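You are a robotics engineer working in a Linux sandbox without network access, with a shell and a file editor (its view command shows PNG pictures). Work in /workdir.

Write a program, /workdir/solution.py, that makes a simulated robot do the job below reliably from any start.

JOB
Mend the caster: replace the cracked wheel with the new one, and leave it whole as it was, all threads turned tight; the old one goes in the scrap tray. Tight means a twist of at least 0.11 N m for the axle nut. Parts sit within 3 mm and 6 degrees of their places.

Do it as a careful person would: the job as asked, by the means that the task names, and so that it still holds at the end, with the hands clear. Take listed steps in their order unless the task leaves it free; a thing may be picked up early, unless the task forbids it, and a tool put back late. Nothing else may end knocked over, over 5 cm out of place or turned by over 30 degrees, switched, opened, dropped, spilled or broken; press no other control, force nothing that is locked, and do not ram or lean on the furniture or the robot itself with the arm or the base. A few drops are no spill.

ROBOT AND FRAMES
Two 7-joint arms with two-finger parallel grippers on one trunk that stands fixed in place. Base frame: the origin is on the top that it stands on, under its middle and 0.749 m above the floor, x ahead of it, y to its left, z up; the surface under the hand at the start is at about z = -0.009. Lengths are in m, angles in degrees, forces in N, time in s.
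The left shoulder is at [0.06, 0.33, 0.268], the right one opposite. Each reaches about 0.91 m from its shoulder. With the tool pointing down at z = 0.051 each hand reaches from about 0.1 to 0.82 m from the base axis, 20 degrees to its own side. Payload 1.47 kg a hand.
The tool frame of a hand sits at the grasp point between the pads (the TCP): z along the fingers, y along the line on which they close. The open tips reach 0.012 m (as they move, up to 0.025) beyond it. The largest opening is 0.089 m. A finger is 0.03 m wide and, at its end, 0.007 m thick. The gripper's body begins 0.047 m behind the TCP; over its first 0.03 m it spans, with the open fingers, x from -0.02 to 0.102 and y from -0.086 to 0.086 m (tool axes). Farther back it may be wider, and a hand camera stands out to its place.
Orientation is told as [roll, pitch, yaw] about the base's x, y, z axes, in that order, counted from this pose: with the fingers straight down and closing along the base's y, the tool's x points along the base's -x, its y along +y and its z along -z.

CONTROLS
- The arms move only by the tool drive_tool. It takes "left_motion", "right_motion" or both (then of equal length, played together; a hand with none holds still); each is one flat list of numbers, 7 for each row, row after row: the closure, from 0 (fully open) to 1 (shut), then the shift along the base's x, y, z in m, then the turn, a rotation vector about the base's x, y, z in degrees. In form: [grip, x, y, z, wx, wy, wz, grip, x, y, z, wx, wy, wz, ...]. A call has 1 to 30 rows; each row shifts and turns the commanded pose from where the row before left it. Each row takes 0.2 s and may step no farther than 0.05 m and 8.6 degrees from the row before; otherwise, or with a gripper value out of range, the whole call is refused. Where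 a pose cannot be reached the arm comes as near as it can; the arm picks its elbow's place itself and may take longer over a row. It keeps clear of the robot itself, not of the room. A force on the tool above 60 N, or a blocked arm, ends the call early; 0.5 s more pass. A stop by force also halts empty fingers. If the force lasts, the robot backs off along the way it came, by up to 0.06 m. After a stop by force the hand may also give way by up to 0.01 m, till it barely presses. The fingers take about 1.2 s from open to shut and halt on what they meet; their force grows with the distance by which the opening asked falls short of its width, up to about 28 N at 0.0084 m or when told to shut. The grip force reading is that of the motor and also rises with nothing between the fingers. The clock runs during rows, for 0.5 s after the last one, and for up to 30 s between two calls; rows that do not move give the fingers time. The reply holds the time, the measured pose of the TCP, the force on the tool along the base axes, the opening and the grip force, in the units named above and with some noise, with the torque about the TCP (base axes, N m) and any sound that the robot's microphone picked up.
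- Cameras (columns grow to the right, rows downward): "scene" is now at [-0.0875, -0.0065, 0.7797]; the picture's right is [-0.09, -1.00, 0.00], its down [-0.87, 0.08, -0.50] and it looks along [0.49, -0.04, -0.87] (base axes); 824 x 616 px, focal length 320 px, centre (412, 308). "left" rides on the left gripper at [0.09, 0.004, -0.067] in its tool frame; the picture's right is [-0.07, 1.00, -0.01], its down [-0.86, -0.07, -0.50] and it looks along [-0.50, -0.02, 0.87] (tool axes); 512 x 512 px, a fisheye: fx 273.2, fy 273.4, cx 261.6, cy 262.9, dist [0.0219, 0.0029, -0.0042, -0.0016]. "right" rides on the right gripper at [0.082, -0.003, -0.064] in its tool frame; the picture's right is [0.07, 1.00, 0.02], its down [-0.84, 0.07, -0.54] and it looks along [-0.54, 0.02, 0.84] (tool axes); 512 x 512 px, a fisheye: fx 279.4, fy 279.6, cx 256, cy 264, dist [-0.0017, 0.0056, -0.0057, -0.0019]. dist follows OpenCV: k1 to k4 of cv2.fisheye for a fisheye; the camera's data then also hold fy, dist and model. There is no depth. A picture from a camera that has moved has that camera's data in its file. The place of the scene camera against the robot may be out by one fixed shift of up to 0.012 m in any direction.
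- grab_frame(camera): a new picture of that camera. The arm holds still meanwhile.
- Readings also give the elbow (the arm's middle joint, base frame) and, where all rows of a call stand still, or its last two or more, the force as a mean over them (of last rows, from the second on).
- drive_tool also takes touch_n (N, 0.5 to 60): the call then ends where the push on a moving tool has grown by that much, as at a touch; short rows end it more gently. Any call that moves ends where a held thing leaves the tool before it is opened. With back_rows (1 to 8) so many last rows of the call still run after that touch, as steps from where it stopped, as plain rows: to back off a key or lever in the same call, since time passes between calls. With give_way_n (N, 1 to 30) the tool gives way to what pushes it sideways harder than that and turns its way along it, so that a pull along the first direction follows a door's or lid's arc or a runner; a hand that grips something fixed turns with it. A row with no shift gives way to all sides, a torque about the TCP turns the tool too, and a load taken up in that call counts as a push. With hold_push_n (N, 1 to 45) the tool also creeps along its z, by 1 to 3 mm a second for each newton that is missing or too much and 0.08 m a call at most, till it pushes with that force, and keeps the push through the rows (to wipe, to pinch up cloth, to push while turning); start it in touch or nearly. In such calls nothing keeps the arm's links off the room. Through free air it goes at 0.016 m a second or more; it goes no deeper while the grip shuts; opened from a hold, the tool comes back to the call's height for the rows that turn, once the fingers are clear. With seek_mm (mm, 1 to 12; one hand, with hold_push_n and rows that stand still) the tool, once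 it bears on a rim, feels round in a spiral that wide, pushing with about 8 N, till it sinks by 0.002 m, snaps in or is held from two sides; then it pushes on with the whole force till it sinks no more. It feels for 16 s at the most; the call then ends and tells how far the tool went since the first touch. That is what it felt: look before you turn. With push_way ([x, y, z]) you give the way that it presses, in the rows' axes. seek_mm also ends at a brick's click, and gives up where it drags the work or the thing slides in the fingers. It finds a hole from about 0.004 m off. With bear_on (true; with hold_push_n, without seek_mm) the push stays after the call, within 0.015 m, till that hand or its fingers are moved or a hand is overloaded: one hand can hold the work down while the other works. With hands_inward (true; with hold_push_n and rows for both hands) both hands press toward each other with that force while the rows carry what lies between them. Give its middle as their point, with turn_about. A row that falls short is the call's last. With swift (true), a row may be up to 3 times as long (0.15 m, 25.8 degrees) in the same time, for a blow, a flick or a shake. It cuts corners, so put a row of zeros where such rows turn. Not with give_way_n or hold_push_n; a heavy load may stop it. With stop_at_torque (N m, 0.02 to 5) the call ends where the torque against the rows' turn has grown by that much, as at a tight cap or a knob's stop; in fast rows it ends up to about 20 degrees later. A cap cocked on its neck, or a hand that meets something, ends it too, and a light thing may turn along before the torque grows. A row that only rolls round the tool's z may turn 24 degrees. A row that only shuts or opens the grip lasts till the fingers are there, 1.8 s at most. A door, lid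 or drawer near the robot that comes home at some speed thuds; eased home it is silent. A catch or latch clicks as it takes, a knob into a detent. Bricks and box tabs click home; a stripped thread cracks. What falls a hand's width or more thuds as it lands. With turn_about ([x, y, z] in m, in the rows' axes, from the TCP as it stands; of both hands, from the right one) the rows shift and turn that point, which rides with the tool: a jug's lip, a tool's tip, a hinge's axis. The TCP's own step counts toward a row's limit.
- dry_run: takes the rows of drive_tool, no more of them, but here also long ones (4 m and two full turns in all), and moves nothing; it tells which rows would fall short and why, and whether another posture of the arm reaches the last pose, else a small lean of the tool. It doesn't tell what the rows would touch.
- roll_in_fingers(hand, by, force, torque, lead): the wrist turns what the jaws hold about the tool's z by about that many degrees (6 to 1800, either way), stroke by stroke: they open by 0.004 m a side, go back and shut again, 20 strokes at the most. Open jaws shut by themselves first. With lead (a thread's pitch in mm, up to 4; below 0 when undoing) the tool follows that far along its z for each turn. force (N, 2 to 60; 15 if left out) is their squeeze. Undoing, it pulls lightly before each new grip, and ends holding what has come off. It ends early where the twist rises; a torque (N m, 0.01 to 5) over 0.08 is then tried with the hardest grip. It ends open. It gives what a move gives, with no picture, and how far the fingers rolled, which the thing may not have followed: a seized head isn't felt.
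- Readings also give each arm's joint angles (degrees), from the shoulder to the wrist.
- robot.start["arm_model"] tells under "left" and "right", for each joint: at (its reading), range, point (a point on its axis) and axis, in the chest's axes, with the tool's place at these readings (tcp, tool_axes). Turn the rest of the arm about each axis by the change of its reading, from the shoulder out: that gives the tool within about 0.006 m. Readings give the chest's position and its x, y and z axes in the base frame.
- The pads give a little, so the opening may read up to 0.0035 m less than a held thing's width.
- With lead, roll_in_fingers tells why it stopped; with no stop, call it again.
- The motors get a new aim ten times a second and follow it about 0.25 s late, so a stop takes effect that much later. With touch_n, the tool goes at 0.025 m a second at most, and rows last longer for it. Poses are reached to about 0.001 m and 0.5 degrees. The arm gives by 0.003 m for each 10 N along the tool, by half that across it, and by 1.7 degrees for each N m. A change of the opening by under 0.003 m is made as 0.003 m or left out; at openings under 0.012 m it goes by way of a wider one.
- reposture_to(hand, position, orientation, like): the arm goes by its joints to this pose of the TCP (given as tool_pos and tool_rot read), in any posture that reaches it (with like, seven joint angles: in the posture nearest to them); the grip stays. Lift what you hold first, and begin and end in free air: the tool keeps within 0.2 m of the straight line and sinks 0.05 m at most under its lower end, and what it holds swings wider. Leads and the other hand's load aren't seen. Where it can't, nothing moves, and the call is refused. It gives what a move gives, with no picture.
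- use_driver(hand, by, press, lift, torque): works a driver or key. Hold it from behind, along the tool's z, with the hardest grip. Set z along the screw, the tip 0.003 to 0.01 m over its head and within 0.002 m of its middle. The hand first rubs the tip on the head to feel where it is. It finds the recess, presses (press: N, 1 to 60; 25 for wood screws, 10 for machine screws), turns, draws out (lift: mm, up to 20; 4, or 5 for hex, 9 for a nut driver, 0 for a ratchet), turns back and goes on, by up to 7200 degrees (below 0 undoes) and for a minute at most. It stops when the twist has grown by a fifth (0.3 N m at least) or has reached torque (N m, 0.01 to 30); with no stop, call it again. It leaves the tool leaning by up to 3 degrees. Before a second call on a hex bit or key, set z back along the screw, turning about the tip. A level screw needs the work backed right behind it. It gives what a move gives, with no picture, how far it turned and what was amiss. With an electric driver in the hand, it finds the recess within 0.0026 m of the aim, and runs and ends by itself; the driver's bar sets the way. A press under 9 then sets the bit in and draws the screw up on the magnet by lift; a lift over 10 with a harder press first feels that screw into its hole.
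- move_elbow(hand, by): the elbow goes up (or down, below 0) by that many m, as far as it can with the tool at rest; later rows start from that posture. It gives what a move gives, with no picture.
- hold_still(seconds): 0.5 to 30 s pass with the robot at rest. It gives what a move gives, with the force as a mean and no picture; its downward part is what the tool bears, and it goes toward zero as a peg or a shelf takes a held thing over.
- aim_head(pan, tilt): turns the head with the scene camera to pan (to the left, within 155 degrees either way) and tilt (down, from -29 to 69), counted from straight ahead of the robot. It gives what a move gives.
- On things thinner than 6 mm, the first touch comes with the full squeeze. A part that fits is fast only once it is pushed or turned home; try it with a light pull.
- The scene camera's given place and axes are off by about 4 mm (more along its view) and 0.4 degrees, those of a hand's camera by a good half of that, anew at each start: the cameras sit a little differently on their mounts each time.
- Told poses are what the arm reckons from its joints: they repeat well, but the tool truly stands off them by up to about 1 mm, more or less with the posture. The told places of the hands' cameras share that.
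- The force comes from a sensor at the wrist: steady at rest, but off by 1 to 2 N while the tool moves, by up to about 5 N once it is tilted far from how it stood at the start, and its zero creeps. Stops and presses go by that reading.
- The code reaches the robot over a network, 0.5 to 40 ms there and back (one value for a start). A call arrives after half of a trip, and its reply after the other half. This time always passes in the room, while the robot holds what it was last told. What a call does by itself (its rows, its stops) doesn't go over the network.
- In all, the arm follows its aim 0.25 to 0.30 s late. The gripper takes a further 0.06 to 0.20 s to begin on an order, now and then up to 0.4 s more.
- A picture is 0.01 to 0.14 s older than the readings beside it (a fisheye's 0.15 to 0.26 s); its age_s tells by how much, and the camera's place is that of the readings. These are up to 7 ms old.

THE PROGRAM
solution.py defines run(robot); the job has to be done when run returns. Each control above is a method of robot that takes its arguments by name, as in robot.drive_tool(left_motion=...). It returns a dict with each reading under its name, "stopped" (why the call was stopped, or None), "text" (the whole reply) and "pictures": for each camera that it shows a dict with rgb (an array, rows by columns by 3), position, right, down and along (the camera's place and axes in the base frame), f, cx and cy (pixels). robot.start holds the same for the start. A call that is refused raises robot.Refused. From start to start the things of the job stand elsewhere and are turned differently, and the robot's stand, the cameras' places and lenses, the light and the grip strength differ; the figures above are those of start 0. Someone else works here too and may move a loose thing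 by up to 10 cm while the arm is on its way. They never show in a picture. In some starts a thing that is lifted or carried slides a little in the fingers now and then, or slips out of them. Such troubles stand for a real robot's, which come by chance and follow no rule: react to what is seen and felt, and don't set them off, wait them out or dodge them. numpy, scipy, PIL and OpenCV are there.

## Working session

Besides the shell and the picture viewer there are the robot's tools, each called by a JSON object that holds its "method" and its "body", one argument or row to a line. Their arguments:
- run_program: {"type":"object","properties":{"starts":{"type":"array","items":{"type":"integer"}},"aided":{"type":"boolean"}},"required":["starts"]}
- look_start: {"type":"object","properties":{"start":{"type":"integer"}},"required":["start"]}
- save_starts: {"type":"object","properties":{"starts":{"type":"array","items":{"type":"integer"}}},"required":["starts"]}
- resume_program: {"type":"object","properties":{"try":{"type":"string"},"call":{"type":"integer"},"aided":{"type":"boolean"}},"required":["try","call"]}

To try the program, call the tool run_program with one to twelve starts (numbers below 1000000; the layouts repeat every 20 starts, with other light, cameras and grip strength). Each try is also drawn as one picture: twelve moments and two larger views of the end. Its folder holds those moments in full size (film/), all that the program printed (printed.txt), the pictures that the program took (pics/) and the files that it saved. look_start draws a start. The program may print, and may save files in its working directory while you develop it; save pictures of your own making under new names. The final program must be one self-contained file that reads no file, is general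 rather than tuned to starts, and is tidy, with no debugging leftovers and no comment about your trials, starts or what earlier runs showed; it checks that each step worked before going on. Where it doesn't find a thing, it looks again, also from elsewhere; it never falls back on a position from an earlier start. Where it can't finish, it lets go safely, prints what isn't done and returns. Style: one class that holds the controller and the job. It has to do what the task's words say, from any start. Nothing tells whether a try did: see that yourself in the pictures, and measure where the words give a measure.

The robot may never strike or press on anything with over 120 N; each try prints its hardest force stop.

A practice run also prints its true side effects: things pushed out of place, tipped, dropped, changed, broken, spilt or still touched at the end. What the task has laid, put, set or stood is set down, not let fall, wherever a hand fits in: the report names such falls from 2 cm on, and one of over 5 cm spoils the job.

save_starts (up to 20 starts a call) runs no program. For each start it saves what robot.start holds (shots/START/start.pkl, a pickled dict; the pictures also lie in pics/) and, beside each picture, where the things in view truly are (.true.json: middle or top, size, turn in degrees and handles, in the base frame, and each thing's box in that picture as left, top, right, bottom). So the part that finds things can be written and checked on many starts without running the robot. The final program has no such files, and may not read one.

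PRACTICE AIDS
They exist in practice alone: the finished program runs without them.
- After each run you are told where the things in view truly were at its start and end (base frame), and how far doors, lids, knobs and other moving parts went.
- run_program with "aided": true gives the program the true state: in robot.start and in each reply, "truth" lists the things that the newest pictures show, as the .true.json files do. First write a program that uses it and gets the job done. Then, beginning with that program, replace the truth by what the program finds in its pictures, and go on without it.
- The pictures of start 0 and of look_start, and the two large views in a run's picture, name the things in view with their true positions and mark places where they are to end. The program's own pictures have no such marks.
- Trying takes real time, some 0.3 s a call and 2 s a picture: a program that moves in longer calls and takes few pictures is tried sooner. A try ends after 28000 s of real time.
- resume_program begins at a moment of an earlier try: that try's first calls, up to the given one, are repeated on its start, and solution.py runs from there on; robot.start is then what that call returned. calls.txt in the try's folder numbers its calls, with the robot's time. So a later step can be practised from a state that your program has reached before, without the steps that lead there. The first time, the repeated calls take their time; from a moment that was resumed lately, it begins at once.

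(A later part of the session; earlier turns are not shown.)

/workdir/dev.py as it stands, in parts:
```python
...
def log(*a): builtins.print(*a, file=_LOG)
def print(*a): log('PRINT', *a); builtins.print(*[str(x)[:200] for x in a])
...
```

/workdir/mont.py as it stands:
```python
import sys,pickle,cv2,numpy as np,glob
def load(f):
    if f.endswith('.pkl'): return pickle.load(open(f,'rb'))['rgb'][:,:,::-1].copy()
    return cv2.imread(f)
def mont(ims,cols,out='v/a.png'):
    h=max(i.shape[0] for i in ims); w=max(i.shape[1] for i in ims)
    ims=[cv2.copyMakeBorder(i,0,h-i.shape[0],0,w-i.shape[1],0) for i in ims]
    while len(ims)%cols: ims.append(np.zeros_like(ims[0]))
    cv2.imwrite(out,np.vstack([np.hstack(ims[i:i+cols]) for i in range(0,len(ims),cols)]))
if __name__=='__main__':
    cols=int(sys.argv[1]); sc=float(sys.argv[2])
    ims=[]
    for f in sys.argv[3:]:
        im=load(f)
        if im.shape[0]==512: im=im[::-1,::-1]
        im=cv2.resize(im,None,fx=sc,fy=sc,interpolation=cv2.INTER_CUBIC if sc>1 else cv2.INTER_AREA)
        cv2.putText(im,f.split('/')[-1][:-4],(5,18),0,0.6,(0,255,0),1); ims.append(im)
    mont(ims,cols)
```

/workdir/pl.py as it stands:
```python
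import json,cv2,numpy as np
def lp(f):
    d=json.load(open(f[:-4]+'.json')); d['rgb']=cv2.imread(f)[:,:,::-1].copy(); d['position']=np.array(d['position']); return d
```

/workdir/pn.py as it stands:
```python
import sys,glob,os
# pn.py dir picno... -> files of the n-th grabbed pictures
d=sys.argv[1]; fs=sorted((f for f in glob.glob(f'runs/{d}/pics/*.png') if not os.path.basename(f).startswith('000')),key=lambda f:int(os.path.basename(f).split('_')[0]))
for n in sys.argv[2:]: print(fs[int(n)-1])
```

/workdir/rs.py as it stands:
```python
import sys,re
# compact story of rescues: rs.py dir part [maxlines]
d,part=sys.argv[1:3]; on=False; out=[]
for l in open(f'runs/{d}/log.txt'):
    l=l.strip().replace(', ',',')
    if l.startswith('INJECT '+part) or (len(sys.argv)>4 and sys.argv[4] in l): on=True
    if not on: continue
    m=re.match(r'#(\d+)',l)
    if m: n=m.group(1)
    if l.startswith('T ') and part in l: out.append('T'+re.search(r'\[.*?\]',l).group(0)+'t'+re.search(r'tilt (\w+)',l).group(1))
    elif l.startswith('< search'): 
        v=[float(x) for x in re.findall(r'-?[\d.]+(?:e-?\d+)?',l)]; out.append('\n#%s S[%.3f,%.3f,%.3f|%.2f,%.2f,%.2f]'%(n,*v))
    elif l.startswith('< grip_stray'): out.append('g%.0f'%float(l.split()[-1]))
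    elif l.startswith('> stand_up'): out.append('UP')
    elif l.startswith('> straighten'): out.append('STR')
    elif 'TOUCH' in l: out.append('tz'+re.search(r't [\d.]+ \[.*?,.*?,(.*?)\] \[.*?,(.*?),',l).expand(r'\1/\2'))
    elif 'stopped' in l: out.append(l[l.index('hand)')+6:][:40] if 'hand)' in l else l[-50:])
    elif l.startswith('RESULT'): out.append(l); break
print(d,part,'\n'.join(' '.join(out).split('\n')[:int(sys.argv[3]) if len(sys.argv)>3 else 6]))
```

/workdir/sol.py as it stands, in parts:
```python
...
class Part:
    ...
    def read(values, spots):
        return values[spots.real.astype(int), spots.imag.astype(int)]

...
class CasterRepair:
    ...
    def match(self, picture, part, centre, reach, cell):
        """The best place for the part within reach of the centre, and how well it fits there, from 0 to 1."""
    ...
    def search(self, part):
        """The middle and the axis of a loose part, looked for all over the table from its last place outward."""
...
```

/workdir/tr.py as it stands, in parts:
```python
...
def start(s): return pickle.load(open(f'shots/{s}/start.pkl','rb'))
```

```bash
cd /workdir && fs=""; for s in 132 134 135 136 139; do n=$(grep -B6 -m1 "> match (pic,cracked" runs/031_start$s/log.txt | grep -oE "pic [0-9]+" | tail -1 | cut -d' ' -f2); fs="$fs $(python3 pn.py 031_start$s $n)"; done; n=$(grep -B6 "> match (pic,cracked" runs/031_start136/log.txt | grep -oE "pic [0-9]+" | tail -1 | cut -d' ' -f2); fs="$fs $(python3 pn.py 031_start136 $n)"; echo $fs; python3 mont.py 3 0.8 $fs
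```

```text
runs/031_start132/pics/187_left.png runs/031_start134/pics/186_left.png runs/031_start135/pics/188_left.png runs/031_start136/pics/280_left.png runs/031_start139/pics/187_left.png runs/031_start136/pics/546_left.png
```

View /workdir/v/a.png

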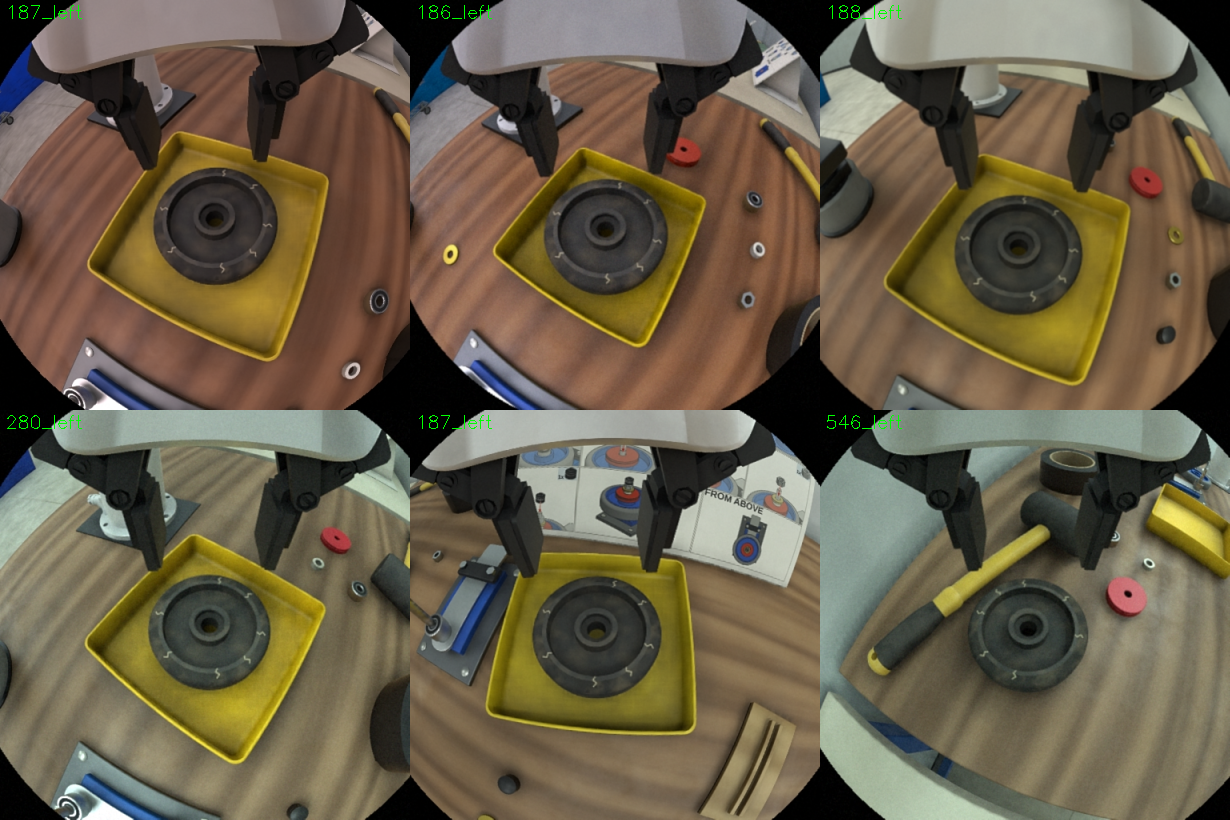

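```bash
cd /workdir && cat > t7.py <<'EOF'
import re,glob,os,sys,pickle
import numpy as np
from sol import *
import sol
from pl import lp
def cases(pat,name):
    for f in sorted(glob.glob(pat)):
        d=os.path.dirname(f); L=open(f).read().split('\n')
        st=[l for l in L if l.startswith('STATE')]
        if not st: continue
        tb,sz=[float(x) for x in re.search(r'table (\S+) size (\S+)',st[0]).groups()]
        fs=sorted((x for x in glob.glob(d+'/pics/*.png') if not os.path.basename(x).startswith('000')),key=lambda x:int(os.path.basename(x).split('_')[0]))
        n=0
        for i,l in enumerate(L):
            m=re.search(r'#\d+ pic (\d+)',l)
            if m: n=int(m.group(1))
            if l.startswith('> match (pic,'+name):
                yield d,lp(fs[n-1]),tb,sz,np.array(eval(re.search(r'\[.*?\]',l).group(0)))
if __name__=='__main__':
  class R: start=pickle.load(open('shots/0/start.pkl','rb'))
  for name in ('cracked','new'):
    last=None;k=0
    for d,p,tb,sz,c in cases('runs/031*/log.txt',name):
        k=k+1 if d==last else 0; last=d
        if k>(1 if name=='cracked' else 0): continue
        j=CasterRepair(R); j.table,j.size=tb,sz; W=j.old_wheel if name=='cracked' else j.new_wheel; out=[]
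        if name=='cracked': W.colour=steel
        for cell,circ in ((.0004,None),(.0008,None),(.001,None),(.0008,{.031:(.0139,.045),.016:(.06,)})):
            if circ: W.circles=circ
            pl,s=j.match(p,W,c,.03,cell); _,s2=j.match(p,W,c+[.05,.05],.03,cell); out.append('%5.1f %5.1f %.2f (%.2f)'%(*(pl-c)*1000,s,s2))
        print(d[-3:],name[:3],' | '.join(out))
EOF
python3 t7.py
```

```text
132 cra  -0.8  -2.0 0.68 (0.00) |  -0.8  -1.6 0.72 (0.00) |  -1.0  -2.0 0.71 (0.00) |  -0.8  -2.4 0.81 (0.00)
132 cra   0.0  -3.2 0.66 (0.00) |   0.0  -3.2 0.71 (0.00) |   0.0  -3.0 0.70 (0.00) |   0.0  -3.2 0.79 (0.00)
133 cra   1.2   0.4 0.61 (0.00) |   0.8   0.8 0.68 (0.00) |   1.0   0.0 0.67 (0.00) |   0.8   0.0 0.77 (0.00)
133 cra   1.6  -2.0 0.60 (0.00) |   1.6  -1.6 0.68 (0.00) |   2.0  -2.0 0.68 (0.00) |   1.6  -1.6 0.77 (0.00)
134 cra   1.6   0.4 0.63 (0.03) |   1.6   0.8 0.69 (0.04) |   1.0   1.0 0.69 (0.05) |   0.8   0.0 0.77 (0.04)
134 cra  -0.8   2.0 0.55 (0.08) |  -0.8   2.4 0.65 (0.10) |  -1.0   2.0 0.67 (0.11) |  -1.6   2.4 0.72 (0.09)
135 cra   2.4  -1.2 0.51 (0.00) |   3.2  -0.8 0.64 (0.00) |   3.0  -1.0 0.67 (0.00) |   2.4  -0.8 0.74 (0.00)
135 cra   2.8  -1.2 0.51 (0.00) |   3.2  -0.8 0.64 (0.00) |   3.0  -1.0 0.66 (0.00) |   2.4  -0.8 0.74 (0.00)
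136 cra   2.4   3.6 0.67 (0.02) |   2.4   3.2 0.71 (0.02) |   2.0   4.0 0.70 (0.03) |   2.4   3.2 0.80 (0.02)
136 cra  -2.8  -1.2 0.57 (0.08) |  -2.4  -0.8 0.64 (0.10) |  -3.0  -1.0 0.66 (0.12) |  -3.2  -0.8 0.73 (0.13)
137 cra   3.2   3.6 0.51 (0.04) |   4.0   4.0 0.62 (0.05) |   4.0   5.0 0.65 (0.05) |   0.0   4.0 0.62 (0.06)
137 cra   1.6   4.8 0.51 (0.04) |   1.6   4.8 0.62 (0.05) |   2.0   6.0 0.65 (0.05) |  -1.6   4.8 0.62 (0.05)
138 cra   0.8  -1.2 0.65 (0.02) |   0.8  -0.8 0.70 (0.03) |   1.0  -1.0 0.68 (0.03) |   0.8  -1.6 0.78 (0.03)
138 cra   2.0  -3.6 0.66 (0.02) |   2.4  -3.2 0.69 (0.02) |   2.0  -4.0 0.69 (0.02) |   1.6  -4.0 0.79 (0.02)
139 cra   1.2   3.6 0.49 (0.02) |   1.6   4.0 0.63 (0.04) |   1.0   4.0 0.65 (0.04) |   1.6   4.0 0.71 (0.04)
139 cra  -0.8  -3.2 0.66 (0.06) |  -0.8  -3.2 0.71 (0.06) |  -1.0  -3.0 0.70 (0.06) |  -0.8  -3.2 0.75 (0.07)
132 new   1.6   0.4 0.73 (0.00) |   1.6   0.0 0.85 (0.00) |   1.0   0.0 0.87 (0.00) |   1.6   0.0 0.84 (0.00)
133 new   1.2  -7.2 0.77 (0.00) |   0.8  -7.2 0.86 (0.00) |   1.0  -8.0 0.87 (0.00) |   0.8  -7.2 0.84 (0.00)
135 new   0.8   2.4 0.78 (0.03) |   0.8   2.4 0.87 (0.03) |   0.0   2.0 0.88 (0.03) |   0.8   2.4 0.85 (0.03)
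137 new  -4.4  -2.4 0.70 (0.02) |  -4.0  -2.4 0.85 (0.02) |  -4.0  -3.0 0.86 (0.02) |  -4.0  -2.4 0.83 (0.02)
138 new   0.0   3.2 0.70 (0.00) |   0.0   3.2 0.84 (0.00) |   0.0   3.0 0.86 (0.00) |   0.0   3.2 0.83 (0.00)
139 new   0.0   2.4 0.85 (0.03) |   0.0   2.4 0.91 (0.03) |   0.0   2.0 0.93 (0.03) |   0.0   2.4 0.89 (0.03)
```

```bash
cd /workdir && grep -B16 -m1 "PRINT.*no way" runs/031_start131/log.txt | sed 's/ F \[.*\] g/ g/' | cut -c1-330; awk '/PRINT.*no way/{p=1} p' runs/031_start131/log.txt > runs/tmp/log.txt; python3 rs.py tmp cracked 5 "no way" | cut -c1-200;  python3 rs.py 031_start130 washer 16 "held thing" | cut -c1-200
```

```text
    #213 dry [1.0, 0.0, 0.0, 0.0, 0.0, 0.0, -120.0, 1.0, -0.004, 0.207, -0.0, 0.0, 0.0, 0.0, 1.0, 0.0, 0.0, -0.104, -0.0, 0.0, 0.0, 1.0, 0.0, 0.0, -0.02, 0.0, 0.0, 0.0] left hand would fall short: row 3, 4 (row 3: the arm would meet the robot's body; short by 0.035 m and 0.0 degrees; another posture of the arm reaches the last 
    #214 dry [1.0, -0.004, 0.207, -0.0, 0.0, 0.0, 0.0, 1.0, 0.0, 0.0, 0.0, 0.0, 0.0, -120.0, 1.0, 0.0, 0.0, -0.104, -0.0, 0.0, 0.0, 1.0, 0.0, 0.0, -0.02, 0.0, 0.0, 0.0] left hand would fall short: row 3, 4 (row 3: the arm would meet the robot's body; short by 0.049 m and 0.0 degrees; another posture of the arm reaches the last 
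    #215 dry [1.0, -0.004, 0.207, -0.0, 0.0, 0.0, -135.0, 1.0, 0.0, 0.0, -0.104, 0.0, 0.0, 0.0, 1.0, 0.0, 0.0, -0.02, 0.0, 0.0, 0.0] left hand would fall short: row 2, 3 (row 2: the arm would meet the robot's body; short by 0.053 m and 0.0 degrees; another posture of the arm reaches the last 
    #216 dry [1.0, 0.0, 0.0, 0.0, 0.0, 0.0, -135.0, 1.0, -0.004, 0.207, -0.0, 0.0, 0.0, 0.0, 1.0, 0.0, 0.0, -0.104, 0.0, 0.0, 0.0, 1.0, 0.0, 0.0, -0.02, 0.0, 0.0, 0.0] left hand would fall short: row 3, 4 (row 3: the arm would meet the robot's body; short by 0.046 m and 0.0 degrees; another posture of the arm reaches the last 
    #217 dry [1.0, -0.004, 0.207, -0.0, 0.0, 0.0, 0.0, 1.0, 0.0, 0.0, 0.0, 0.0, 0.0, -135.0, 1.0, 0.0, 0.0, -0.104, 0.0, 0.0, 0.0, 1.0, 0.0, 0.0, -0.02, 0.0, 0.0, 0.0] left hand would fall short: row 3, 4 (row 3: the arm would meet the robot's body; short by 0.053 m and 0.0 degrees; another posture of the arm reaches the last 
    #218 dry [1.0, -0.004, 0.207, -0.0, 0.0, 0.0, 180.0, 1.0, 0.0, 0.0, -0.104, 0.0, 0.0, 0.0, 1.0, 0.0, 0.0, -0.02, 0.0, 0.0, 0.0] left hand would fall short: row 3 (row 3: the arm would meet the robot's body; short by 0.009 m and 0.0 degrees; another posture of the arm reaches the last pos
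    #219 dry [1.0, 0.0, 0.0, 0.0, 0.0, 0.0, 180.0, 1.0, -0.004, 0.207, -0.0, 0.0, 0.0, 0.0, 1.0, 0.0, 0.0, -0.104, 0.0, 0.0, 0.0, 1.0, 0.0, 0.0, -0.02, 0.0, 0.0, 0.0] left hand would fall short: row 1, 2, 4 (row 1: joint 3, 7 at its end (1 is at the shoulder); short by 0.001 m and 5.0 degrees; another posture of the arm reach
    #220 dry [1.0, -0.004, 0.207, -0.0, 0.0, 0.0, 0.0, 1.0, 0.0, 0.0, 0.0, 0.0, 0.0, 180.0, 1.0, 0.0, 0.0, -0.104, 0.0, 0.0, 0.0, 1.0, 0.0, 0.0, -0.02, 0.0, 0.0, 0.0] left hand would fall short: row 4 (row 4: the arm would meet the robot's body; short by 0.008 m and 0.0 degrees; another posture of the arm reaches the last pos
    #221 dry [1.0, -0.004, 0.207, -0.0, 0.0, 0.0, -165.0, 1.0, 0.0, 0.0, -0.104, 0.0, 0.0, 0.0, 1.0, 0.0, 0.0, -0.02, 0.0, 0.0, 0.0] left hand would fall short: row 1, 2, 3 (row 1: the arm would meet the robot's body; short by 0.01 m and 8.0 degrees; another posture of the arm reaches the las
    #222 dry [1.0, 0.0, 0.0, 0.0, 0.0, 0.0, -165.0, 1.0, -0.004, 0.207, -0.0, 0.0, 0.0, 0.0, 1.0, 0.0, 0.0, -0.104, 0.0, 0.0, 0.0, 1.0, 0.0, 0.0, -0.02, 0.0, 0.0, 0.0] left hand would fall short: row 3, 4 (row 3: the arm would meet the robot's body; short by 0.046 m and 0.0 degrees; another posture of the arm reaches the last 
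    #223 dry [1.0, -0.004, 0.207, -0.0, 0.0, 0.0, 0.0, 1.0, 0.0, 0.0, 0.0, 0.0, 0.0, -165.0, 1.0, 0.0, 0.0, -0.104, 0.0, 0.0, 0.0, 1.0, 0.0, 0.0, -0.02, 0.0, 0.0, 0.0] left hand would fall short: row 2, 3, 4 (row 2: the arm would meet the robot's body; short by 0.0 m and 21.0 degrees; another posture of the arm reaches the las
    #224 dry [1.0, -0.004, 0.207, -0.0, 0.0, 0.0, -150.0, 1.0, 0.0, 0.0, -0.104, 0.0, 0.0, 0.0, 1.0, 0.0, 0.0, -0.02, 0.0, 0.0, 0.0] left hand would fall short: row 2, 3 (row 2: the arm would meet the robot's body; short by 0.055 m and 0.0 degrees; another posture of the arm reaches the last 
    #225 dry [1.0, 0.0, 0.0, 0.0, 0.0, 0.0, -150.0, 1.0, -0.004, 0.207, -0.0, 0.0, 0.0, 0.0, 1.0, 0.0, 0.0, -0.104, 0.0, 0.0, 0.0, 1.0, 0.0, 0.0, -0.02, 0.0, 0.0, 0.0] left hand would fall short: row 3, 4 (row 3: the arm would meet the robot's body; short by 0.046 m and 0.0 degrees; another posture of the arm reaches the last 
    #226 dry [1.0, -0.004, 0.207, -0.0, 0.0, 0.0, 0.0, 1.0, 0.0, 0.0, 0.0, 0.0, 0.0, -150.0, 1.0, 0.0, 0.0, -0.104, 0.0, 0.0, 0.0, 1.0, 0.0, 0.0, -0.02, 0.0, 0.0, 0.0] left hand would fall short: row 2, 4 (row 2: the arm would meet the robot's body; short by 0.0 m and 5.0 degrees; another posture of the arm reaches the last po
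> straighten ()
    #227 drive  t 448.5 [0.2442, 0.031, 0.3994] [-0.2, -0.2, 121.7] g 0.0376  
PRINT Trying again to lay the cracked wheel in the scrap tray: it found no way there; nothing moved.
tmp cracked T[0.244,0.03,0.37]t0 tz0.0429/-0.2 T[0.397,0.576,0.013]t0 
#252 S[0.394,0.579,0.022|-0.03,0.01,1.00] g0 UP T[0.396,0.576,0.135]t1 tz0.0472/-0.2 T[0.4,0.573,0.013]t0 
#287 S[0.396,0.576,0.022|0.01,0.04,1.00] g0 T[0.404,0.575,0.013]t0 
#314 S[0.401,0.578,0.021|-0.04,0.01,1.00] g0 UP T[0.403,0.576,0.136]t2 tz0.0492/-0.3 T[0.403,0.575,0.013]t0 
#349 S[0.399,0.578,0.022|-0.02,0.04,1.00] g0 T[0.405,0.575,0.013]t0 
031_start130 washer  the held thing left the tool T[0.278,-0.026,0.14]t0  the held thing left the tool ['heard: t T[0.466,0.122,-0.008]t0 
#117 S[0.465,0.121,-0.007|0.01,-0.01,1.00] g-0 T[0.467,0.125,-0.008]t0 
#142 S[0.466,0.124,-0.007|0.00,-0.00,1.00] g-0 T[0.41,0.055,-0.008]t0 
#167 S[0.408,0.054,-0.007|-0.02,0.01,1.00] g-0 T[0.406,0.055,-0.008]t0 
#192 S[0.404,0.054,-0.007|0.00,0.00,1.00] g-0 
#217 S[0.405,0.054,-0.007|-0.00,-0.01,1.00] g0 
#242 S[0.405,0.054,-0.007|0.01,-0.00,1.00] g0 
#267 S[0.405,0.054,-0.007|0.01,-0.00,1.00] g-0 T[0.403,0.048,-0.008]t0 
#292 S[0.402,0.047,-0.007|0.00,-0.00,1.00] g0 
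#317 S[0.401,0.048,-0.007|0.00,-0.01,1.00] g0 T[0.407,0.046,-0.008]t0 
#342 S[0.406,0.045,-0.007|0.00,0.01,1.00] g-0 
#367 S[0.407,0.045,-0.007|-0.00,0.00,1.00] g-0 T[0.403,0.046,-0.008]t0 
#392 S[0.402,0.045,-0.007|0.01,0.00,1.00] g-0 T[0.402,0.048,-0.008]t0 
#417 S[0.401,0.047,-0.007|-0.02,-0.01,1.00] g1 
#442 S[0.401,0.047,-0.007|0.01,0.01,1.00] g-0 T[0.405,0.049,-0.008]t0 
#467 S[0.403,0.048,-0.007|-0.01,-0.00,1.00] g0 T[0.41,0.057,-0.008]t0 
```

```bash
cd /workdir && grep -E -A9 "^> grip_stray" runs/031_start130/log.txt | sed 's/ M \[[^]]*\]//' | grep -v -E "0\.16[0-9]*\] |0\.07[0-9]*\] " | head -26 | cut -c1-170; grep -E -A6 -m1 "^> grip \(washer" runs/031_start130/log.txt | cut -c1-190;  grep STATE runs/031_start130/log.txt; grep -B3 -m1 "dry \[1.0, -0.004, 0.207" runs/031_start131/log.txt | cut -c1-250; grep -h -A8 -m1 "< look_for_tray" runs/017_start71/log.txt runs/016_start31/log.txt | grep -v " T " | cut -c1-200
```

```text
> grip_stray (washer,[0.4645, 0.1206, -0.0073],[0.0066, -0.0106, 0.9999],())
    #122 drive {'touch_n': 3} t 356.2 [0.473, 0.1208, 0.0151] [0.2, 0.0, 179.9] F [0.1, 0.2, 0.0] g 0.0424  
    #123 drive  t 357.0 [0.4729, 0.1211, 0.017] [0.2, -0.1, 179.9] F [0.1, 0.2, 0.2] g 0.0424  
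    #124 drive  t 358.3 [0.473, 0.1212, 0.0183] [0.2, -0.1, 179.9] F [-0.2, 0.9, 3.6] g 0.0  
    #125 drive  t 359.6 [0.4728, 0.1205, 0.0168] [0.1, 0.2, 179.9] F [0.0, 0.1, 0.0] g 0.0421  
< grip_stray -0.3795
--
> grip_stray (washer,[0.4659, 0.1242, -0.0074],[0.0042, -0.0017, 1.0],(179.7000))
    #147 drive {'touch_n': 3} t 390.0 [0.4735, 0.1203, 0.0162] [-0.1, 0.0, 150.3] F [-0.2, 0.2, 0.2] g 0.0421  
    #148 drive  t 390.7 [0.4734, 0.1203, 0.0174] [-0.1, 0.0, 150.3] F [-0.1, 0.2, 0.1] g 0.0421  
    #149 drive  t 392.2 [0.4734, 0.1203, 0.0174] [-0.1, 0.0, 150.3] F [-0.2, 0.2, 0.1] g 0.0  
    #150 drive  t 393.8 [0.4734, 0.1203, 0.0174] [-0.1, 0.0, 150.3] F [-0.1, 0.1, 0.2] g 0.0421  
< grip_stray -0.2571
--
> grip_stray (washer,[0.4082, 0.0538, -0.0071],[-0.0227, 0.0103, 0.9997],())
    #172 drive {'touch_n': 3} t 423.5 [0.4107, 0.0613, 0.017] [0.1, 0.3, -105.3] F [-0.1, 0.2, 0.2] g 0.0421  
    #173 drive  t 424.2 [0.4106, 0.0614, 0.0186] [0.1, 0.3, -105.3] F [0.1, 0.2, 0.1] g 0.0421  
    #174 drive  t 425.8 [0.4106, 0.0615, 0.0185] [0.1, 0.3, -105.3] F [-0.1, 0.1, 0.1] g 0.0  
    #175 drive  t 427.1 [0.4107, 0.0614, 0.0187] [0.2, 0.2, -105.3] F [0.0, 0.3, 0.1] g 0.0421  
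< grip_stray -0.2325
--
> grip_stray (washer,[0.4041, 0.0543, -0.0074],[0.0044, 0.0029, 1.0],(-105.1000))
    #197 drive {'touch_n': 3} t 454.7 [0.4098, 0.0601, 0.0172] [-0.2, 0.1, -134.9] F [-0.1, 0.1, 0.1] g 0.0421  
    #198 drive  t 455.4 [0.41, 0.0599, 0.0189] [-0.1, 0.1, -134.9] F [0.0, 0.2, 0.1] g 0.0421  
    #199 drive  t 456.9 [0.4099, 0.0599, 0.0188] [-0.1, 0.1, -134.9] F [0.0, 0.1, -0.1] g 0.0  
    #200 drive  t 458.2 [0.4099, 0.0599, 0.0187] [-0.1, 0.1, -134.9] F [-0.1, 0.1, -0.1] g 0.0416  
> grip (washer,[0.2779, -0.0263],0.0799)
    #76 drive  t 297.8 [0.2772, -0.0263, 0.1195] [0.3, -0.1, 122.8] F [-0.2, 0.3, 0.3] M [-0.04, -0.02, 0.01] g 0.0424  
    #77 drive {'touch_n': 3} t 299.3 [0.277, -0.0259, 0.1051] [0.3, 0.0, 122.8] F [-0.1, 0.0, 0.1] M [0.0, -0.01, -0.01] g 0.0424  
    #78 drive  t 300.6 [0.2776, -0.026, 0.1049] [0.3, -0.1, 122.8] F [0.0, 0.2, 0.3] M [-0.02, -0.01, 0.0] g 0.0247  
< grip True
    #79 drive  t 302.6 [0.2779, -0.0261, 0.1211] [0.3, -0.1, 122.9] F [1.3, 1.0, 0.2] M [0.01, 0.01, 0.01] g 0.0088 stopped in row 6 (left hand): the held thing left the tool 
    #80 hold_  t 304.1 [0.2779, -0.0261, 0.1211] [0.3, -0.1, 122.9] F [0.2, 0.2, 0.0] M [0.0, -0.05, 0.0] g 0.0088  
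STATE table -0.0094 size 0.9790 axis [0.2779, -0.0263] scene [0.0101, 0.0023] cam ([0.0032, -0.0027],[0.0024, -0.0027])
      T cracked wheel [0.244, 0.031, 0.142] yaw -85.0 tilt 0 [0.127, 0.157]
< look_for_tray [0.24, 0.2374]
> set_down ([0.24, 0.2374],0.0019)
    #155 dry [1.0, -0.004, 0.207, -0.0, 0.0, 0.0, -0.0, 1.0, 0.0, 0.0, -0.104, -0.0, -0.0, 0.0, 1.0, 0.0, 0.0, -0.02, 0.0, 0.0, 0.0] left hand would fall short: row 3 (row 3: the arm would meet the robot's body; short by 0.019 m and 0.0 degrees; anot
< look_for_tray [0.2439, 0.2364]
> set_down ([0.2439, 0.2364],0.0027)
    #161 dry [1.0, -0.001, 0.206, 0.0, 0.0, 0.0, -0.0, 1.0, 0.0, 0.0, -0.124, 0.0, 0.0, 0.0] left hand would fall short: row 2 (row 2: the arm would meet the robot's body; short by 0.019 m and 0.0 deg
    #162 dry [1.0, -0.0, 0.0, 0.0, 0.0, 0.0, -0.0, 1.0, -0.001, 0.206, 0.0, 0.0, 0.0, 0.0, 1.0, 0.0, 0.0, -0.124, 0.0, 0.0, 0.0] left hand would fall short: row 3 (row 3: the arm would meet the robot'
    #163 dry [1.0, -0.001, 0.206, 0.0, 0.0, 0.0, 0.0, 1.0, -0.0, 0.0, 0.0, 0.0, 0.0, -0.0, 1.0, 0.0, 0.0, -0.124, 0.0, 0.0, 0.0] left hand would fall short: row 3 (row 3: the arm would meet the robot'
    #165 drive  t 413.8 [0.2434, 0.2362, 0.1713] [-0.3, -0.1, 137.9] F [0.2, -0.6, -2.9] M [0.09, 0.04, 0.0] g 0.0375  
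    #166 pic 24 left
HELD cracked wheel dx -0.3 dy -0.3 dz 0.0 tilt 0grep: runs/017_start71/log.txt: No such file or directory
```

```bash
cd /workdir && wc -l sol.py && sed -n 1,420p sol.py
```

```text
1187 sol.py
"""Mends a caster that is clamped to the table with its axle upright.

One hand takes cap, nut, washer, spacer, guard and bearing off the axle and sets them down on free spots of the table,
lays the cracked wheel in the scrap tray, and builds the stack up again on the new wheel. The cameras say where things
lie; heights and the line of the axle are felt. Lengths are in metres, angles in degrees, forces in newtons.
"""
from dataclasses import dataclass
from typing import Callable, Optional

import cv2
import numpy as np
from scipy import ndimage

SHOULDER = {"left": np.array([0.06, 0.33]), "right": np.array([0.06, -0.33])}
SIDE = {"left": 1, "right": -1}
OTHER = {"left": "right", "right": "left"}
FULL_GAP = 0.089
FULL_REACH = 0.722
AXLE_TOP = 0.117
CAP_TOP = 0.124
MAP_CELL = 0.004
ATTEMPTS = 6
SEAT_TOLERANCE = 0.0015
TRAY_RIM = 0.035
TRAY_FLOOR = 0.004
NUT_PITCH_MM = 1.5
NUT_TORQUE = 0.19
SAFE_STEP = 0.01  # up or down in one row, short enough for a stop by force to come in time
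MOST_LEAN = 60  # of a tool whose tips are at the table
BODY_OUTLINE = np.array([(x, side * y) for side in (-1, 1)
                         for x, y in ((-0.03, 0.03), (-0.03, 0.086), (0.03, 0.086), (0.065, 0.04), (0.105, 0.03))])
FINGER_OUTLINE = np.array([(x, y) for x in (-0.01, 0.022) for y in (-0.04, -0.02, 0.02, 0.04)])
LEANING_OUTLINE = np.array([(x, y) for x in (-0.05, -0.08, -0.12, -0.2, -0.28) for y in (-0.05, 0, 0.05)])
UP = np.array([0.0, 0.0, 1.0])


def wrap(angle):
    return (angle + 180) % 360 - 180


def heading(angle):
    return np.array([np.cos(np.radians(angle)), np.sin(np.radians(angle))])


def tool_axes(yaw):
    """The x and y axes, as rows, of a tool that points straight down."""
    return np.array([-heading(yaw), heading(yaw + 90)])


def distance(a, b):
    return np.linalg.norm(np.asarray(a) - b, axis=-1)


def nearest(points, target):
    return points[np.argmin(distance(points, target))]


def unit(vectors):
    return vectors / np.maximum(distance(vectors, 0), 1e-9)[..., None]


def tip_reach(gap):
    """How far the finger tips stand out beyond the TCP at this opening."""
    return np.interp(gap, [0, 0.017, 0.027, 0.04, 0.055, 0.07, 0.089],
                     [0.0239, 0.0248, 0.0247, 0.0237, 0.0218, 0.0184, 0.012])


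def ramp(value, zero, one):
    return np.clip((value - zero) / (one - zero), 0, 1)


def red(r, g, b):
    return ramp((r - np.maximum(g, b)) / (r + 20), 0.25, 0.45)


def blue(r, g, b):
    return ramp((b - r) / (b + 20), 0.2, 0.35)


def brass(r, g, b):
    return ramp((np.minimum(r, g) - b) / (r + 20), 0.1, 0.2)


def yellow(r, g, b):
    return ramp((np.minimum(r, g) - b) / (r + 20), 0.25, 0.35)


def steel(r, g, b):
    return ramp(abs(r - b) / (np.maximum(r, b) + 20), 0.4, 0.25)


def black(r, g, b):
    value = np.maximum(np.maximum(r, g), b)
    return ramp(value / (np.median(value) + 1), 0.9, 0.6) * (1 - red(r, g, b)) * (1 - blue(r, g, b))


def channels(colours):
    return np.moveaxis(colours, -1, 0)


def project(picture, points):
    """Pixel columns and rows of base-frame points, and whether they lie in the picture."""
    rays = points - picture["position"]
    x, y, z = (rays @ np.asarray(picture[axis]) for axis in ("right", "down", "along"))
    off_axis = np.maximum(np.hypot(x, y), 1e-9)
    angle = np.arctan2(off_axis, z)
    if picture.get("model") == "fisheye":
        scale = angle * np.polyval([*picture["dist"][::-1], 1], angle ** 2) / off_axis
    else:
        scale = 1 / np.maximum(z, 1e-6)
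    cols = picture["cx"] + picture["f"] * scale * x
    rows = picture["cy"] + picture.get("fy", picture["f"]) * scale * y
    height, width = picture["rgb"].shape[:2]
    return cols, rows, (angle < 1.02) & (cols > 1) & (cols < width - 2) & (rows > 1) & (rows < height - 2)


def square_grid(centre, half, cell):
    steps = np.arange(-round(half / cell), round(half / cell) + 1) * cell
    return np.stack(np.meshgrid(centre[0] + steps, centre[1] + steps, indexing="ij"), axis=-1)


def plan_view(picture, grid, z):
    """The picture's colours on a level grid at height z, and which cells it shows."""
    cols, rows, seen = project(picture, np.dstack([grid, np.full(grid.shape[:2], z)]))
    colours = cv2.remap(picture["rgb"].astype(np.float32), cols.astype(np.float32), rows.astype(np.float32),
                        cv2.INTER_LINEAR, borderMode=cv2.BORDER_REPLICATE)
    return colours, seen


def correlate(values, kernel):
    return cv2.filter2D(values.astype(np.float32), -1, kernel.astype(np.float32), borderType=cv2.BORDER_CONSTANT)


def ring_mean(values, inner, outer):
    """Mean of the values over a ring round each cell; the radii are in cells."""
    radius = distance(square_grid((0, 0), outer + 1, 1), 0)
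    ring = (radius >= inner) & (radius <= outer)
    return correlate(values, ring / ring.sum())


def gradients(colours):
    """The gradient of each colour channel as a complex number."""
    along_x, along_y = np.gradient(cv2.GaussianBlur(np.sqrt(colours + 4), (0, 0), 1.2), axis=(0, 1))
    return along_x + 1j * along_y


def edge_field(colours):
    """Edges as complex numbers: 1 long where they are clear, and at twice the angle of the gradient."""
    slopes = gradients(colours)
    return (slopes ** 2).sum(-1) / ((abs(slopes) ** 2).sum(-1) + 0.03)


def circle_fits(colours, seen, radii):
    """For each radius (in cells) and each cell, how far edges run along that circle round it; 1 is all the way."""
    edges = seen * edge_field(colours)
    offsets = square_grid((0, 0), max(radii) + 3, 1) @ [1, 1j]
    for radius in radii:
        weights = np.exp(-(abs(offsets) - radius) ** 2)
        kernel = weights / weights.sum() * np.exp(2j * np.angle(offsets))
        yield correlate(edges.real, kernel.real) + correlate(edges.imag, kernel.imag)


def peak(score, grid):
    index = np.unravel_index(np.argmax(score), score.shape)
    return grid[index].copy(), float(score[index])


@dataclass(eq=False)
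class Part:
    """A part of the stack, with the measures that it has on a caster of nominal size."""
    name: str
    width: float  # where the fingers take it
    radius: float
    height: float
    seat: float  # of its foot above the table when it is on the axle
    grip: float  # of the finger tips above its foot
    colour: Callable
    circles: dict  # radii of its round edges, by their height above its foot
    slack: float = 0.002  # how far above its seat it may come to rest when it is merely slipped on
    hollow: tuple = ()  # radii of the edges that show only when it lies upside down
    place: Optional[np.ndarray] = None  # where it was last seen or left, when off the axle

    @property
    def is_wheel(self):
        return "wheel" in self.name

    def half_height(self, axes):
        """From its middle down to its lowest point, for any directions of its axis."""
        upright = np.minimum(abs(axes[..., 2]), 1)
        return upright * self.height / 2 + np.sqrt(1 - upright ** 2) * self.radius


def make_parts():
    """The parts of the stack from the top down, and then the new wheel."""
    wheel_circles = {0.031: (0.0139, 0.019, 0.045, 0.049), 0.016: (0.06,)}
    bearing_circles = {0.0155: (0.0053, 0.0081, 0.0113, 0.0136)}
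    cap_circles = {0.0156: (0.0096,), 0: (0.0096,)}
    return [Part("cap", 0.0192, 0.0096, 0.0156, 0.1084, 0.002, black, cap_circles, slack=0.0035, hollow=(0.005,)),
            Part("nut", 0.0174, 0.009, 0.0105, 0.096, 0.001, steel, {0.0105: (0.0048, 0.0088)}, slack=0.016),
            Part("washer", 0.0265, 0.0133, 0.004, 0.0912, 0.0004, brass, {0.004: (0.0053, 0.0134)}),
            Part("spacer", 0.018, 0.009, 0.0087, 0.0825, 0.001, steel, {0.0087: (0.0051, 0.0092)}),
            Part("guard", 0.054, 0.027, 0.0115, 0.071, 0.0015, red, {0.0115: (0.005, 0.027)}, hollow=(0.0235,)),
            Part("bearing", 0.0265, 0.0133, 0.0155, 0.0635, 0.0082, steel, bearing_circles, slack=0.0085),
            Part("cracked wheel", 0.038, 0.06, 0.031, 0.039, 0.022, black, wheel_circles),
            Part("new wheel", 0.038, 0.06, 0.031, 0.039, 0.022, blue, wheel_circles)]


def arc(radius, z, start, end, count):
    return np.column_stack([radius * heading(np.linspace(start, end, count)).T, np.full(count, z)])


def pose_judge(picture, part, size):
    """A function that tells how well the part fits the picture, from 0 to 1, for many middles and axes at once."""
    colours = cv2.resize(picture["rgb"], None, fx=2, fy=2, interpolation=cv2.INTER_CUBIC).astype(np.float32)
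    edges, tint = edge_field(colours), part.colour(*channels(cv2.blur(colours, (5, 5))))
    hexagonal = part.name == "nut"
    radius, corners = (part.width / np.sqrt(3), 4) if hexagonal else (part.radius, 9)
    rim = min(part.height / 2, 0.008)
    far, near = arc(radius, -rim, 0, 180, corners), arc(radius, rim, 180, 360, corners)
    sides = [np.linspace(corner, corner + 2 * rim * UP, 4) for corner in (far if hexagonal else far[[0, -1]])]
    face_radii = [inner for inner in part.circles[part.height] if inner < 0.9 * part.radius]

    def pixels(points):
        cols, rows, seen = project(picture, points)
        return (2 * rows + 1 + 1j * (2 * cols + 1)) * seen

    def read(values, spots):
        return values[spots.real.astype(int), spots.imag.astype(int)]

    def log_fit(lines):
        spots = pixels(lines)
        steps = np.diff(spots) + 1e-6
        fits = -(read(edges, spots[:, 1:] - steps / 2) * np.conj(steps) ** 2).real / abs(steps)
        return np.log(np.maximum(fits.sum(1) / abs(steps).sum(1), 0.1))

    def judge(middles, axes, more_radii=()):
        sight = unit(picture["position"] - middles)
        facing = (axes * sight).sum(-1)
        front = axes * np.sign(facing)[:, None]
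        across = unit(np.cross(front, sight))
        if hexagonal:
            level = unit(np.cross(UP, front))
            plane = np.stack([level, np.cross(front, level)])
            angle = np.degrees(np.arctan2(*(plane * across).sum(-1)[::-1]))
            across = (plane * heading(60 * np.round(angle / 60))[..., None]).sum(0)
        frames = np.stack([across, np.cross(across, front), front], 1) * size
        faces = [arc(inner, part.height / 2, 0, 360, 13) for inner in (*face_radii, *more_radii)]
        weights = [np.full(len(axes), 0.3)] * 2 + [0.2 * (1 - facing ** 4)] * len(sides) + [abs(facing)] * len(faces)
        fits = [log_fit(middles[:, None] + line @ frames) for line in (far, near, *sides, *faces)]
        body = pixels(middles[:, None] + arc(0.72 * part.radius, 0.3 * rim, 0, 300, 6) @ frames)
        return np.exp(np.average(fits, 0, weights)) * ramp(read(tint, body).mean(1), 0, 0.6)

    return judge


def best_pose(judges, likelihood, middles, axes, eye):
    """Sifts guesses at a pose by the first picture, taken from eye, and improves the best by all the pictures."""
    random = np.random.default_rng(0)
    scores = judges[0](middles, axes) * likelihood(middles, axes)
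    for stage, keep in enumerate((1500, 500, 150, 50, 20, 8, 4, 1)):
        best, count = np.argsort(-scores)[:keep], int(300 / keep ** 0.35)
        noise = random.normal(size=(3, keep, count, 3)) * np.linspace(0, 1.5 * 0.7 ** stage, count)[:, None]
        middles = middles[best, None] + 0.0015 * noise[0] + 0.025 * noise[1, ..., :1] * unit(eye - middles[best, None])
        poses = middles.reshape(-1, 3), unit(axes[best, None] + 0.3 * noise[2]).reshape(-1, 3)
        scores = np.prod([judge(*poses) for judge in judges], 0) ** (1 / len(judges)) * likelihood(*poses)
        winners = scores.reshape(keep, count).argmax(1) + count * np.arange(keep)
        middles, axes, scores = poses[0][winners], poses[1][winners], scores[winners]
    return middles[0], axes[0], scores[0]


def map_grid(cell):
    return square_grid((0.25, 0), 0.72, cell)


def find_caster(picture, table):
    """The axle in a scene picture: a red guard on a dark wheel."""
    cell = 0.002
    grid = map_grid(cell)
    colours, seen = plan_view(picture, grid, table + 0.078)
    guard = ring_mean(red(*channels(colours)) * seen, 0.012 / cell, 0.027 / cell)
    wheel = ring_mean(black(*channels(colours)) * seen, 0.029 / cell, 0.055 / cell)
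    place, score = peak(guard * wheel, grid)
    return place if score > 0.25 else None


def find_new_wheel(picture, table):
    """The new wheel in a scene picture: a blue disc on the table."""
    cell = 0.002
    grid = map_grid(cell)
    colours, seen = plan_view(picture, grid, table + 0.028)
    disc = blue(*channels(colours)) * seen
    place, score = peak(ring_mean(disc, 0, 0.046 / cell) - ring_mean(disc, 0.05 / cell, 0.07 / cell), grid)
    return place if score > 0.45 else None


def find_tray(picture, table):
    """The middle of the scrap tray in a scene picture: a yellow square."""
    cell = 0.002
    grid = map_grid(cell)
    colours, seen = plan_view(picture, grid, table + 0.8 * TRAY_RIM)
    colours = cv2.GaussianBlur(colours, (0, 0), 1)
    r, g, b = channels(colours)
    yellowness = (np.minimum(r, g) - b) * seen
    rough, strength = peak(ring_mean(yellowness, 0, 0.07 / cell), grid)
    away = distance(grid, rough)
    tints = np.dstack([colours / (colours.sum(-1, keepdims=True) + 30), 0.15 * yellowness / max(strength, 1)])
    inside, outside = np.median(tints[away < 0.07], 0), np.median(tints[(away > 0.14) & (away < 0.2)], 0)
    mask = distance(tints, inside) < np.minimum(distance(tints, outside), distance(inside, outside))
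    mask = ndimage.binary_fill_holes(ndimage.binary_closing(mask & (away < 0.17), iterations=2))
    labels, count = ndimage.label(ndimage.binary_opening(mask, iterations=4))
    if count == 0:
        return None
    largest = labels == 1 + np.argmax(np.bincount(labels.ravel())[1:])
    middle, sides, _ = cv2.minAreaRect((grid[largest] * 1000).astype(np.float32))
    return np.array(middle) / 1000 if 145 < min(sides) and max(sides) < 235 else None


def find_clutter(picture, table):
    """The map cells in which a scene picture shows anything but the bare table."""
    grid = map_grid(MAP_CELL)
    colours, seen = plan_view(picture, grid, table)
    r, g, b = channels(np.log(cv2.GaussianBlur(colours, (0, 0), 0.8) + 12))
    tints = np.dstack([r - g, g - b, (r + g + b) / 3])
    ahead = seen & (abs(grid[..., 0] - 0.225) < 0.275) & (abs(grid[..., 1]) < 0.6)
    mean, spread = np.median(tints[ahead], 0), np.diag([0.03, 0.05, 0.15]) ** 2
    for _ in range(4):
        unlike = np.sqrt(np.einsum("...i,ij,...j", tints - mean, np.linalg.inv(spread), tints - mean))
        wood = tints[ahead & (unlike <= max(3, np.percentile(unlike[ahead], 10)))]
        mean, spread = wood.mean(0), np.cov(wood.T) + np.diag([0.01, 0.015, 0.03]) ** 2
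    return ndimage.binary_opening((unlike > 4.5) | ~seen, np.ones((2, 2)))


def room_map(obstacles):
    """For each map cell, the distance to the nearest obstacle."""
    return ndimage.distance_transform_edt(~obstacles) * MAP_CELL


def read_map(values, points):
    cells = (np.atleast_2d(points) - map_grid(0.72)[0, 0]) / MAP_CELL
    return ndimage.map_coordinates(values, cells.T, order=1, mode="nearest")


def upright_joints(hand, azimuth, radius, z):
    """Joint angles of an arm that lies in one upright plane, elbow up and tool down."""
    out, up = radius - 0.076, z - 0.021
    upper, upper_bend = np.hypot(0.0525, 0.293), np.arctan2(0.0525, 0.293)
    fore, fore_bend = np.hypot(0.0775, 0.3425), np.arctan2(0.0775, 0.3425)
    bend = np.arccos((out ** 2 + up ** 2 - upper ** 2 - fore ** 2) / (2 * upper * fore))
    lean = np.arctan2(out, up) - np.arctan2(fore * np.sin(bend), upper + fore * np.cos(bend))
    shoulder, elbow = np.degrees([lean - upper_bend, bend + upper_bend + fore_bend])
    return [-SIDE[hand] * azimuth, shoulder, 0, elbow, 0, 180 - shoulder - elbow, 0]


def floats(values):
    return [float(value) for value in np.ravel(values)]


class Trouble(Exception):
    """A step did not work."""


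class NotSeen(Trouble):
    """The pictures do not show the part."""


class Lost(Trouble):
    """The part was looked for all over the table, in vain."""


class OutOfReach(Trouble):
    """The working arm cannot get there."""


class CasterRepair:
    def __init__(self, robot):
        self.robot = robot
        self.reply = robot.start
        self.worker = "left"  # the arm that does the job
        self.hand = self.worker  # the arm in use
        self.aim = self.tcp  # the commanded place of the TCP
        self.opening = FULL_GAP  # the commanded opening
        self.held = None
        self.hang = 0.0  # from the TCP down to the foot of the held part
        self.offset = 0.0  # from the TCP to the middle of the held part, along the tool's x
        self.table = -0.005
        self.size = 1.0  # of this caster against the nominal one
        self.axis = None
        self.work_yaw = 0.0
        self.tray = None
        self.clutter = None  # map of what stood on the table at the start
        self.head_room = None  # map of the distances to tall things
        self.scene_error = np.zeros(2)
        self.camera_errors = {"left": [], "right": []}  # in the tool's axes
        self.parts = make_parts()
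        *self.small_parts, self.old_wheel, self.new_wheel = self.parts
        self.cap, self.nut, _, _, self.guard, self.bearing = self.small_parts

    # ------------------------------------------------------------------ the job

    def run(self):
        steps = [("find the caster, the new wheel and the tray", self.survey, None),
                 ("measure the caster", self.measure_caster, None)]
        steps += [(f"take off the {part.name}", self.take_off, part) for part in self.small_parts]
        steps += [("lay the cracked wheel in the scrap tray", self.scrap, self.old_wheel)]
        steps += [(f"fit the {part.name}", self.fit, part) for part in [self.new_wheel, *self.small_parts[::-1]]]
        steps += [("see that the cracked wheel still lies in the tray", self.scrap, self.old_wheel)]
        try:
            while steps:
                self.insist(*steps[0])
                steps.pop(0)
            print("The caster is mended and the cracked wheel lies in the scrap tray.")
        except (Trouble, self.robot.Refused) as trouble:
            print(f"Stopped, because {trouble}. Not done: {'; '.join(step[0] for step in steps)}.")
        self.withdraw()

    def insist(self, title, step, part):
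        """Does a step; after a mishap, sorts that out and does the step again."""
        mishap = None
        for _ in range(ATTEMPTS):
            try:
```

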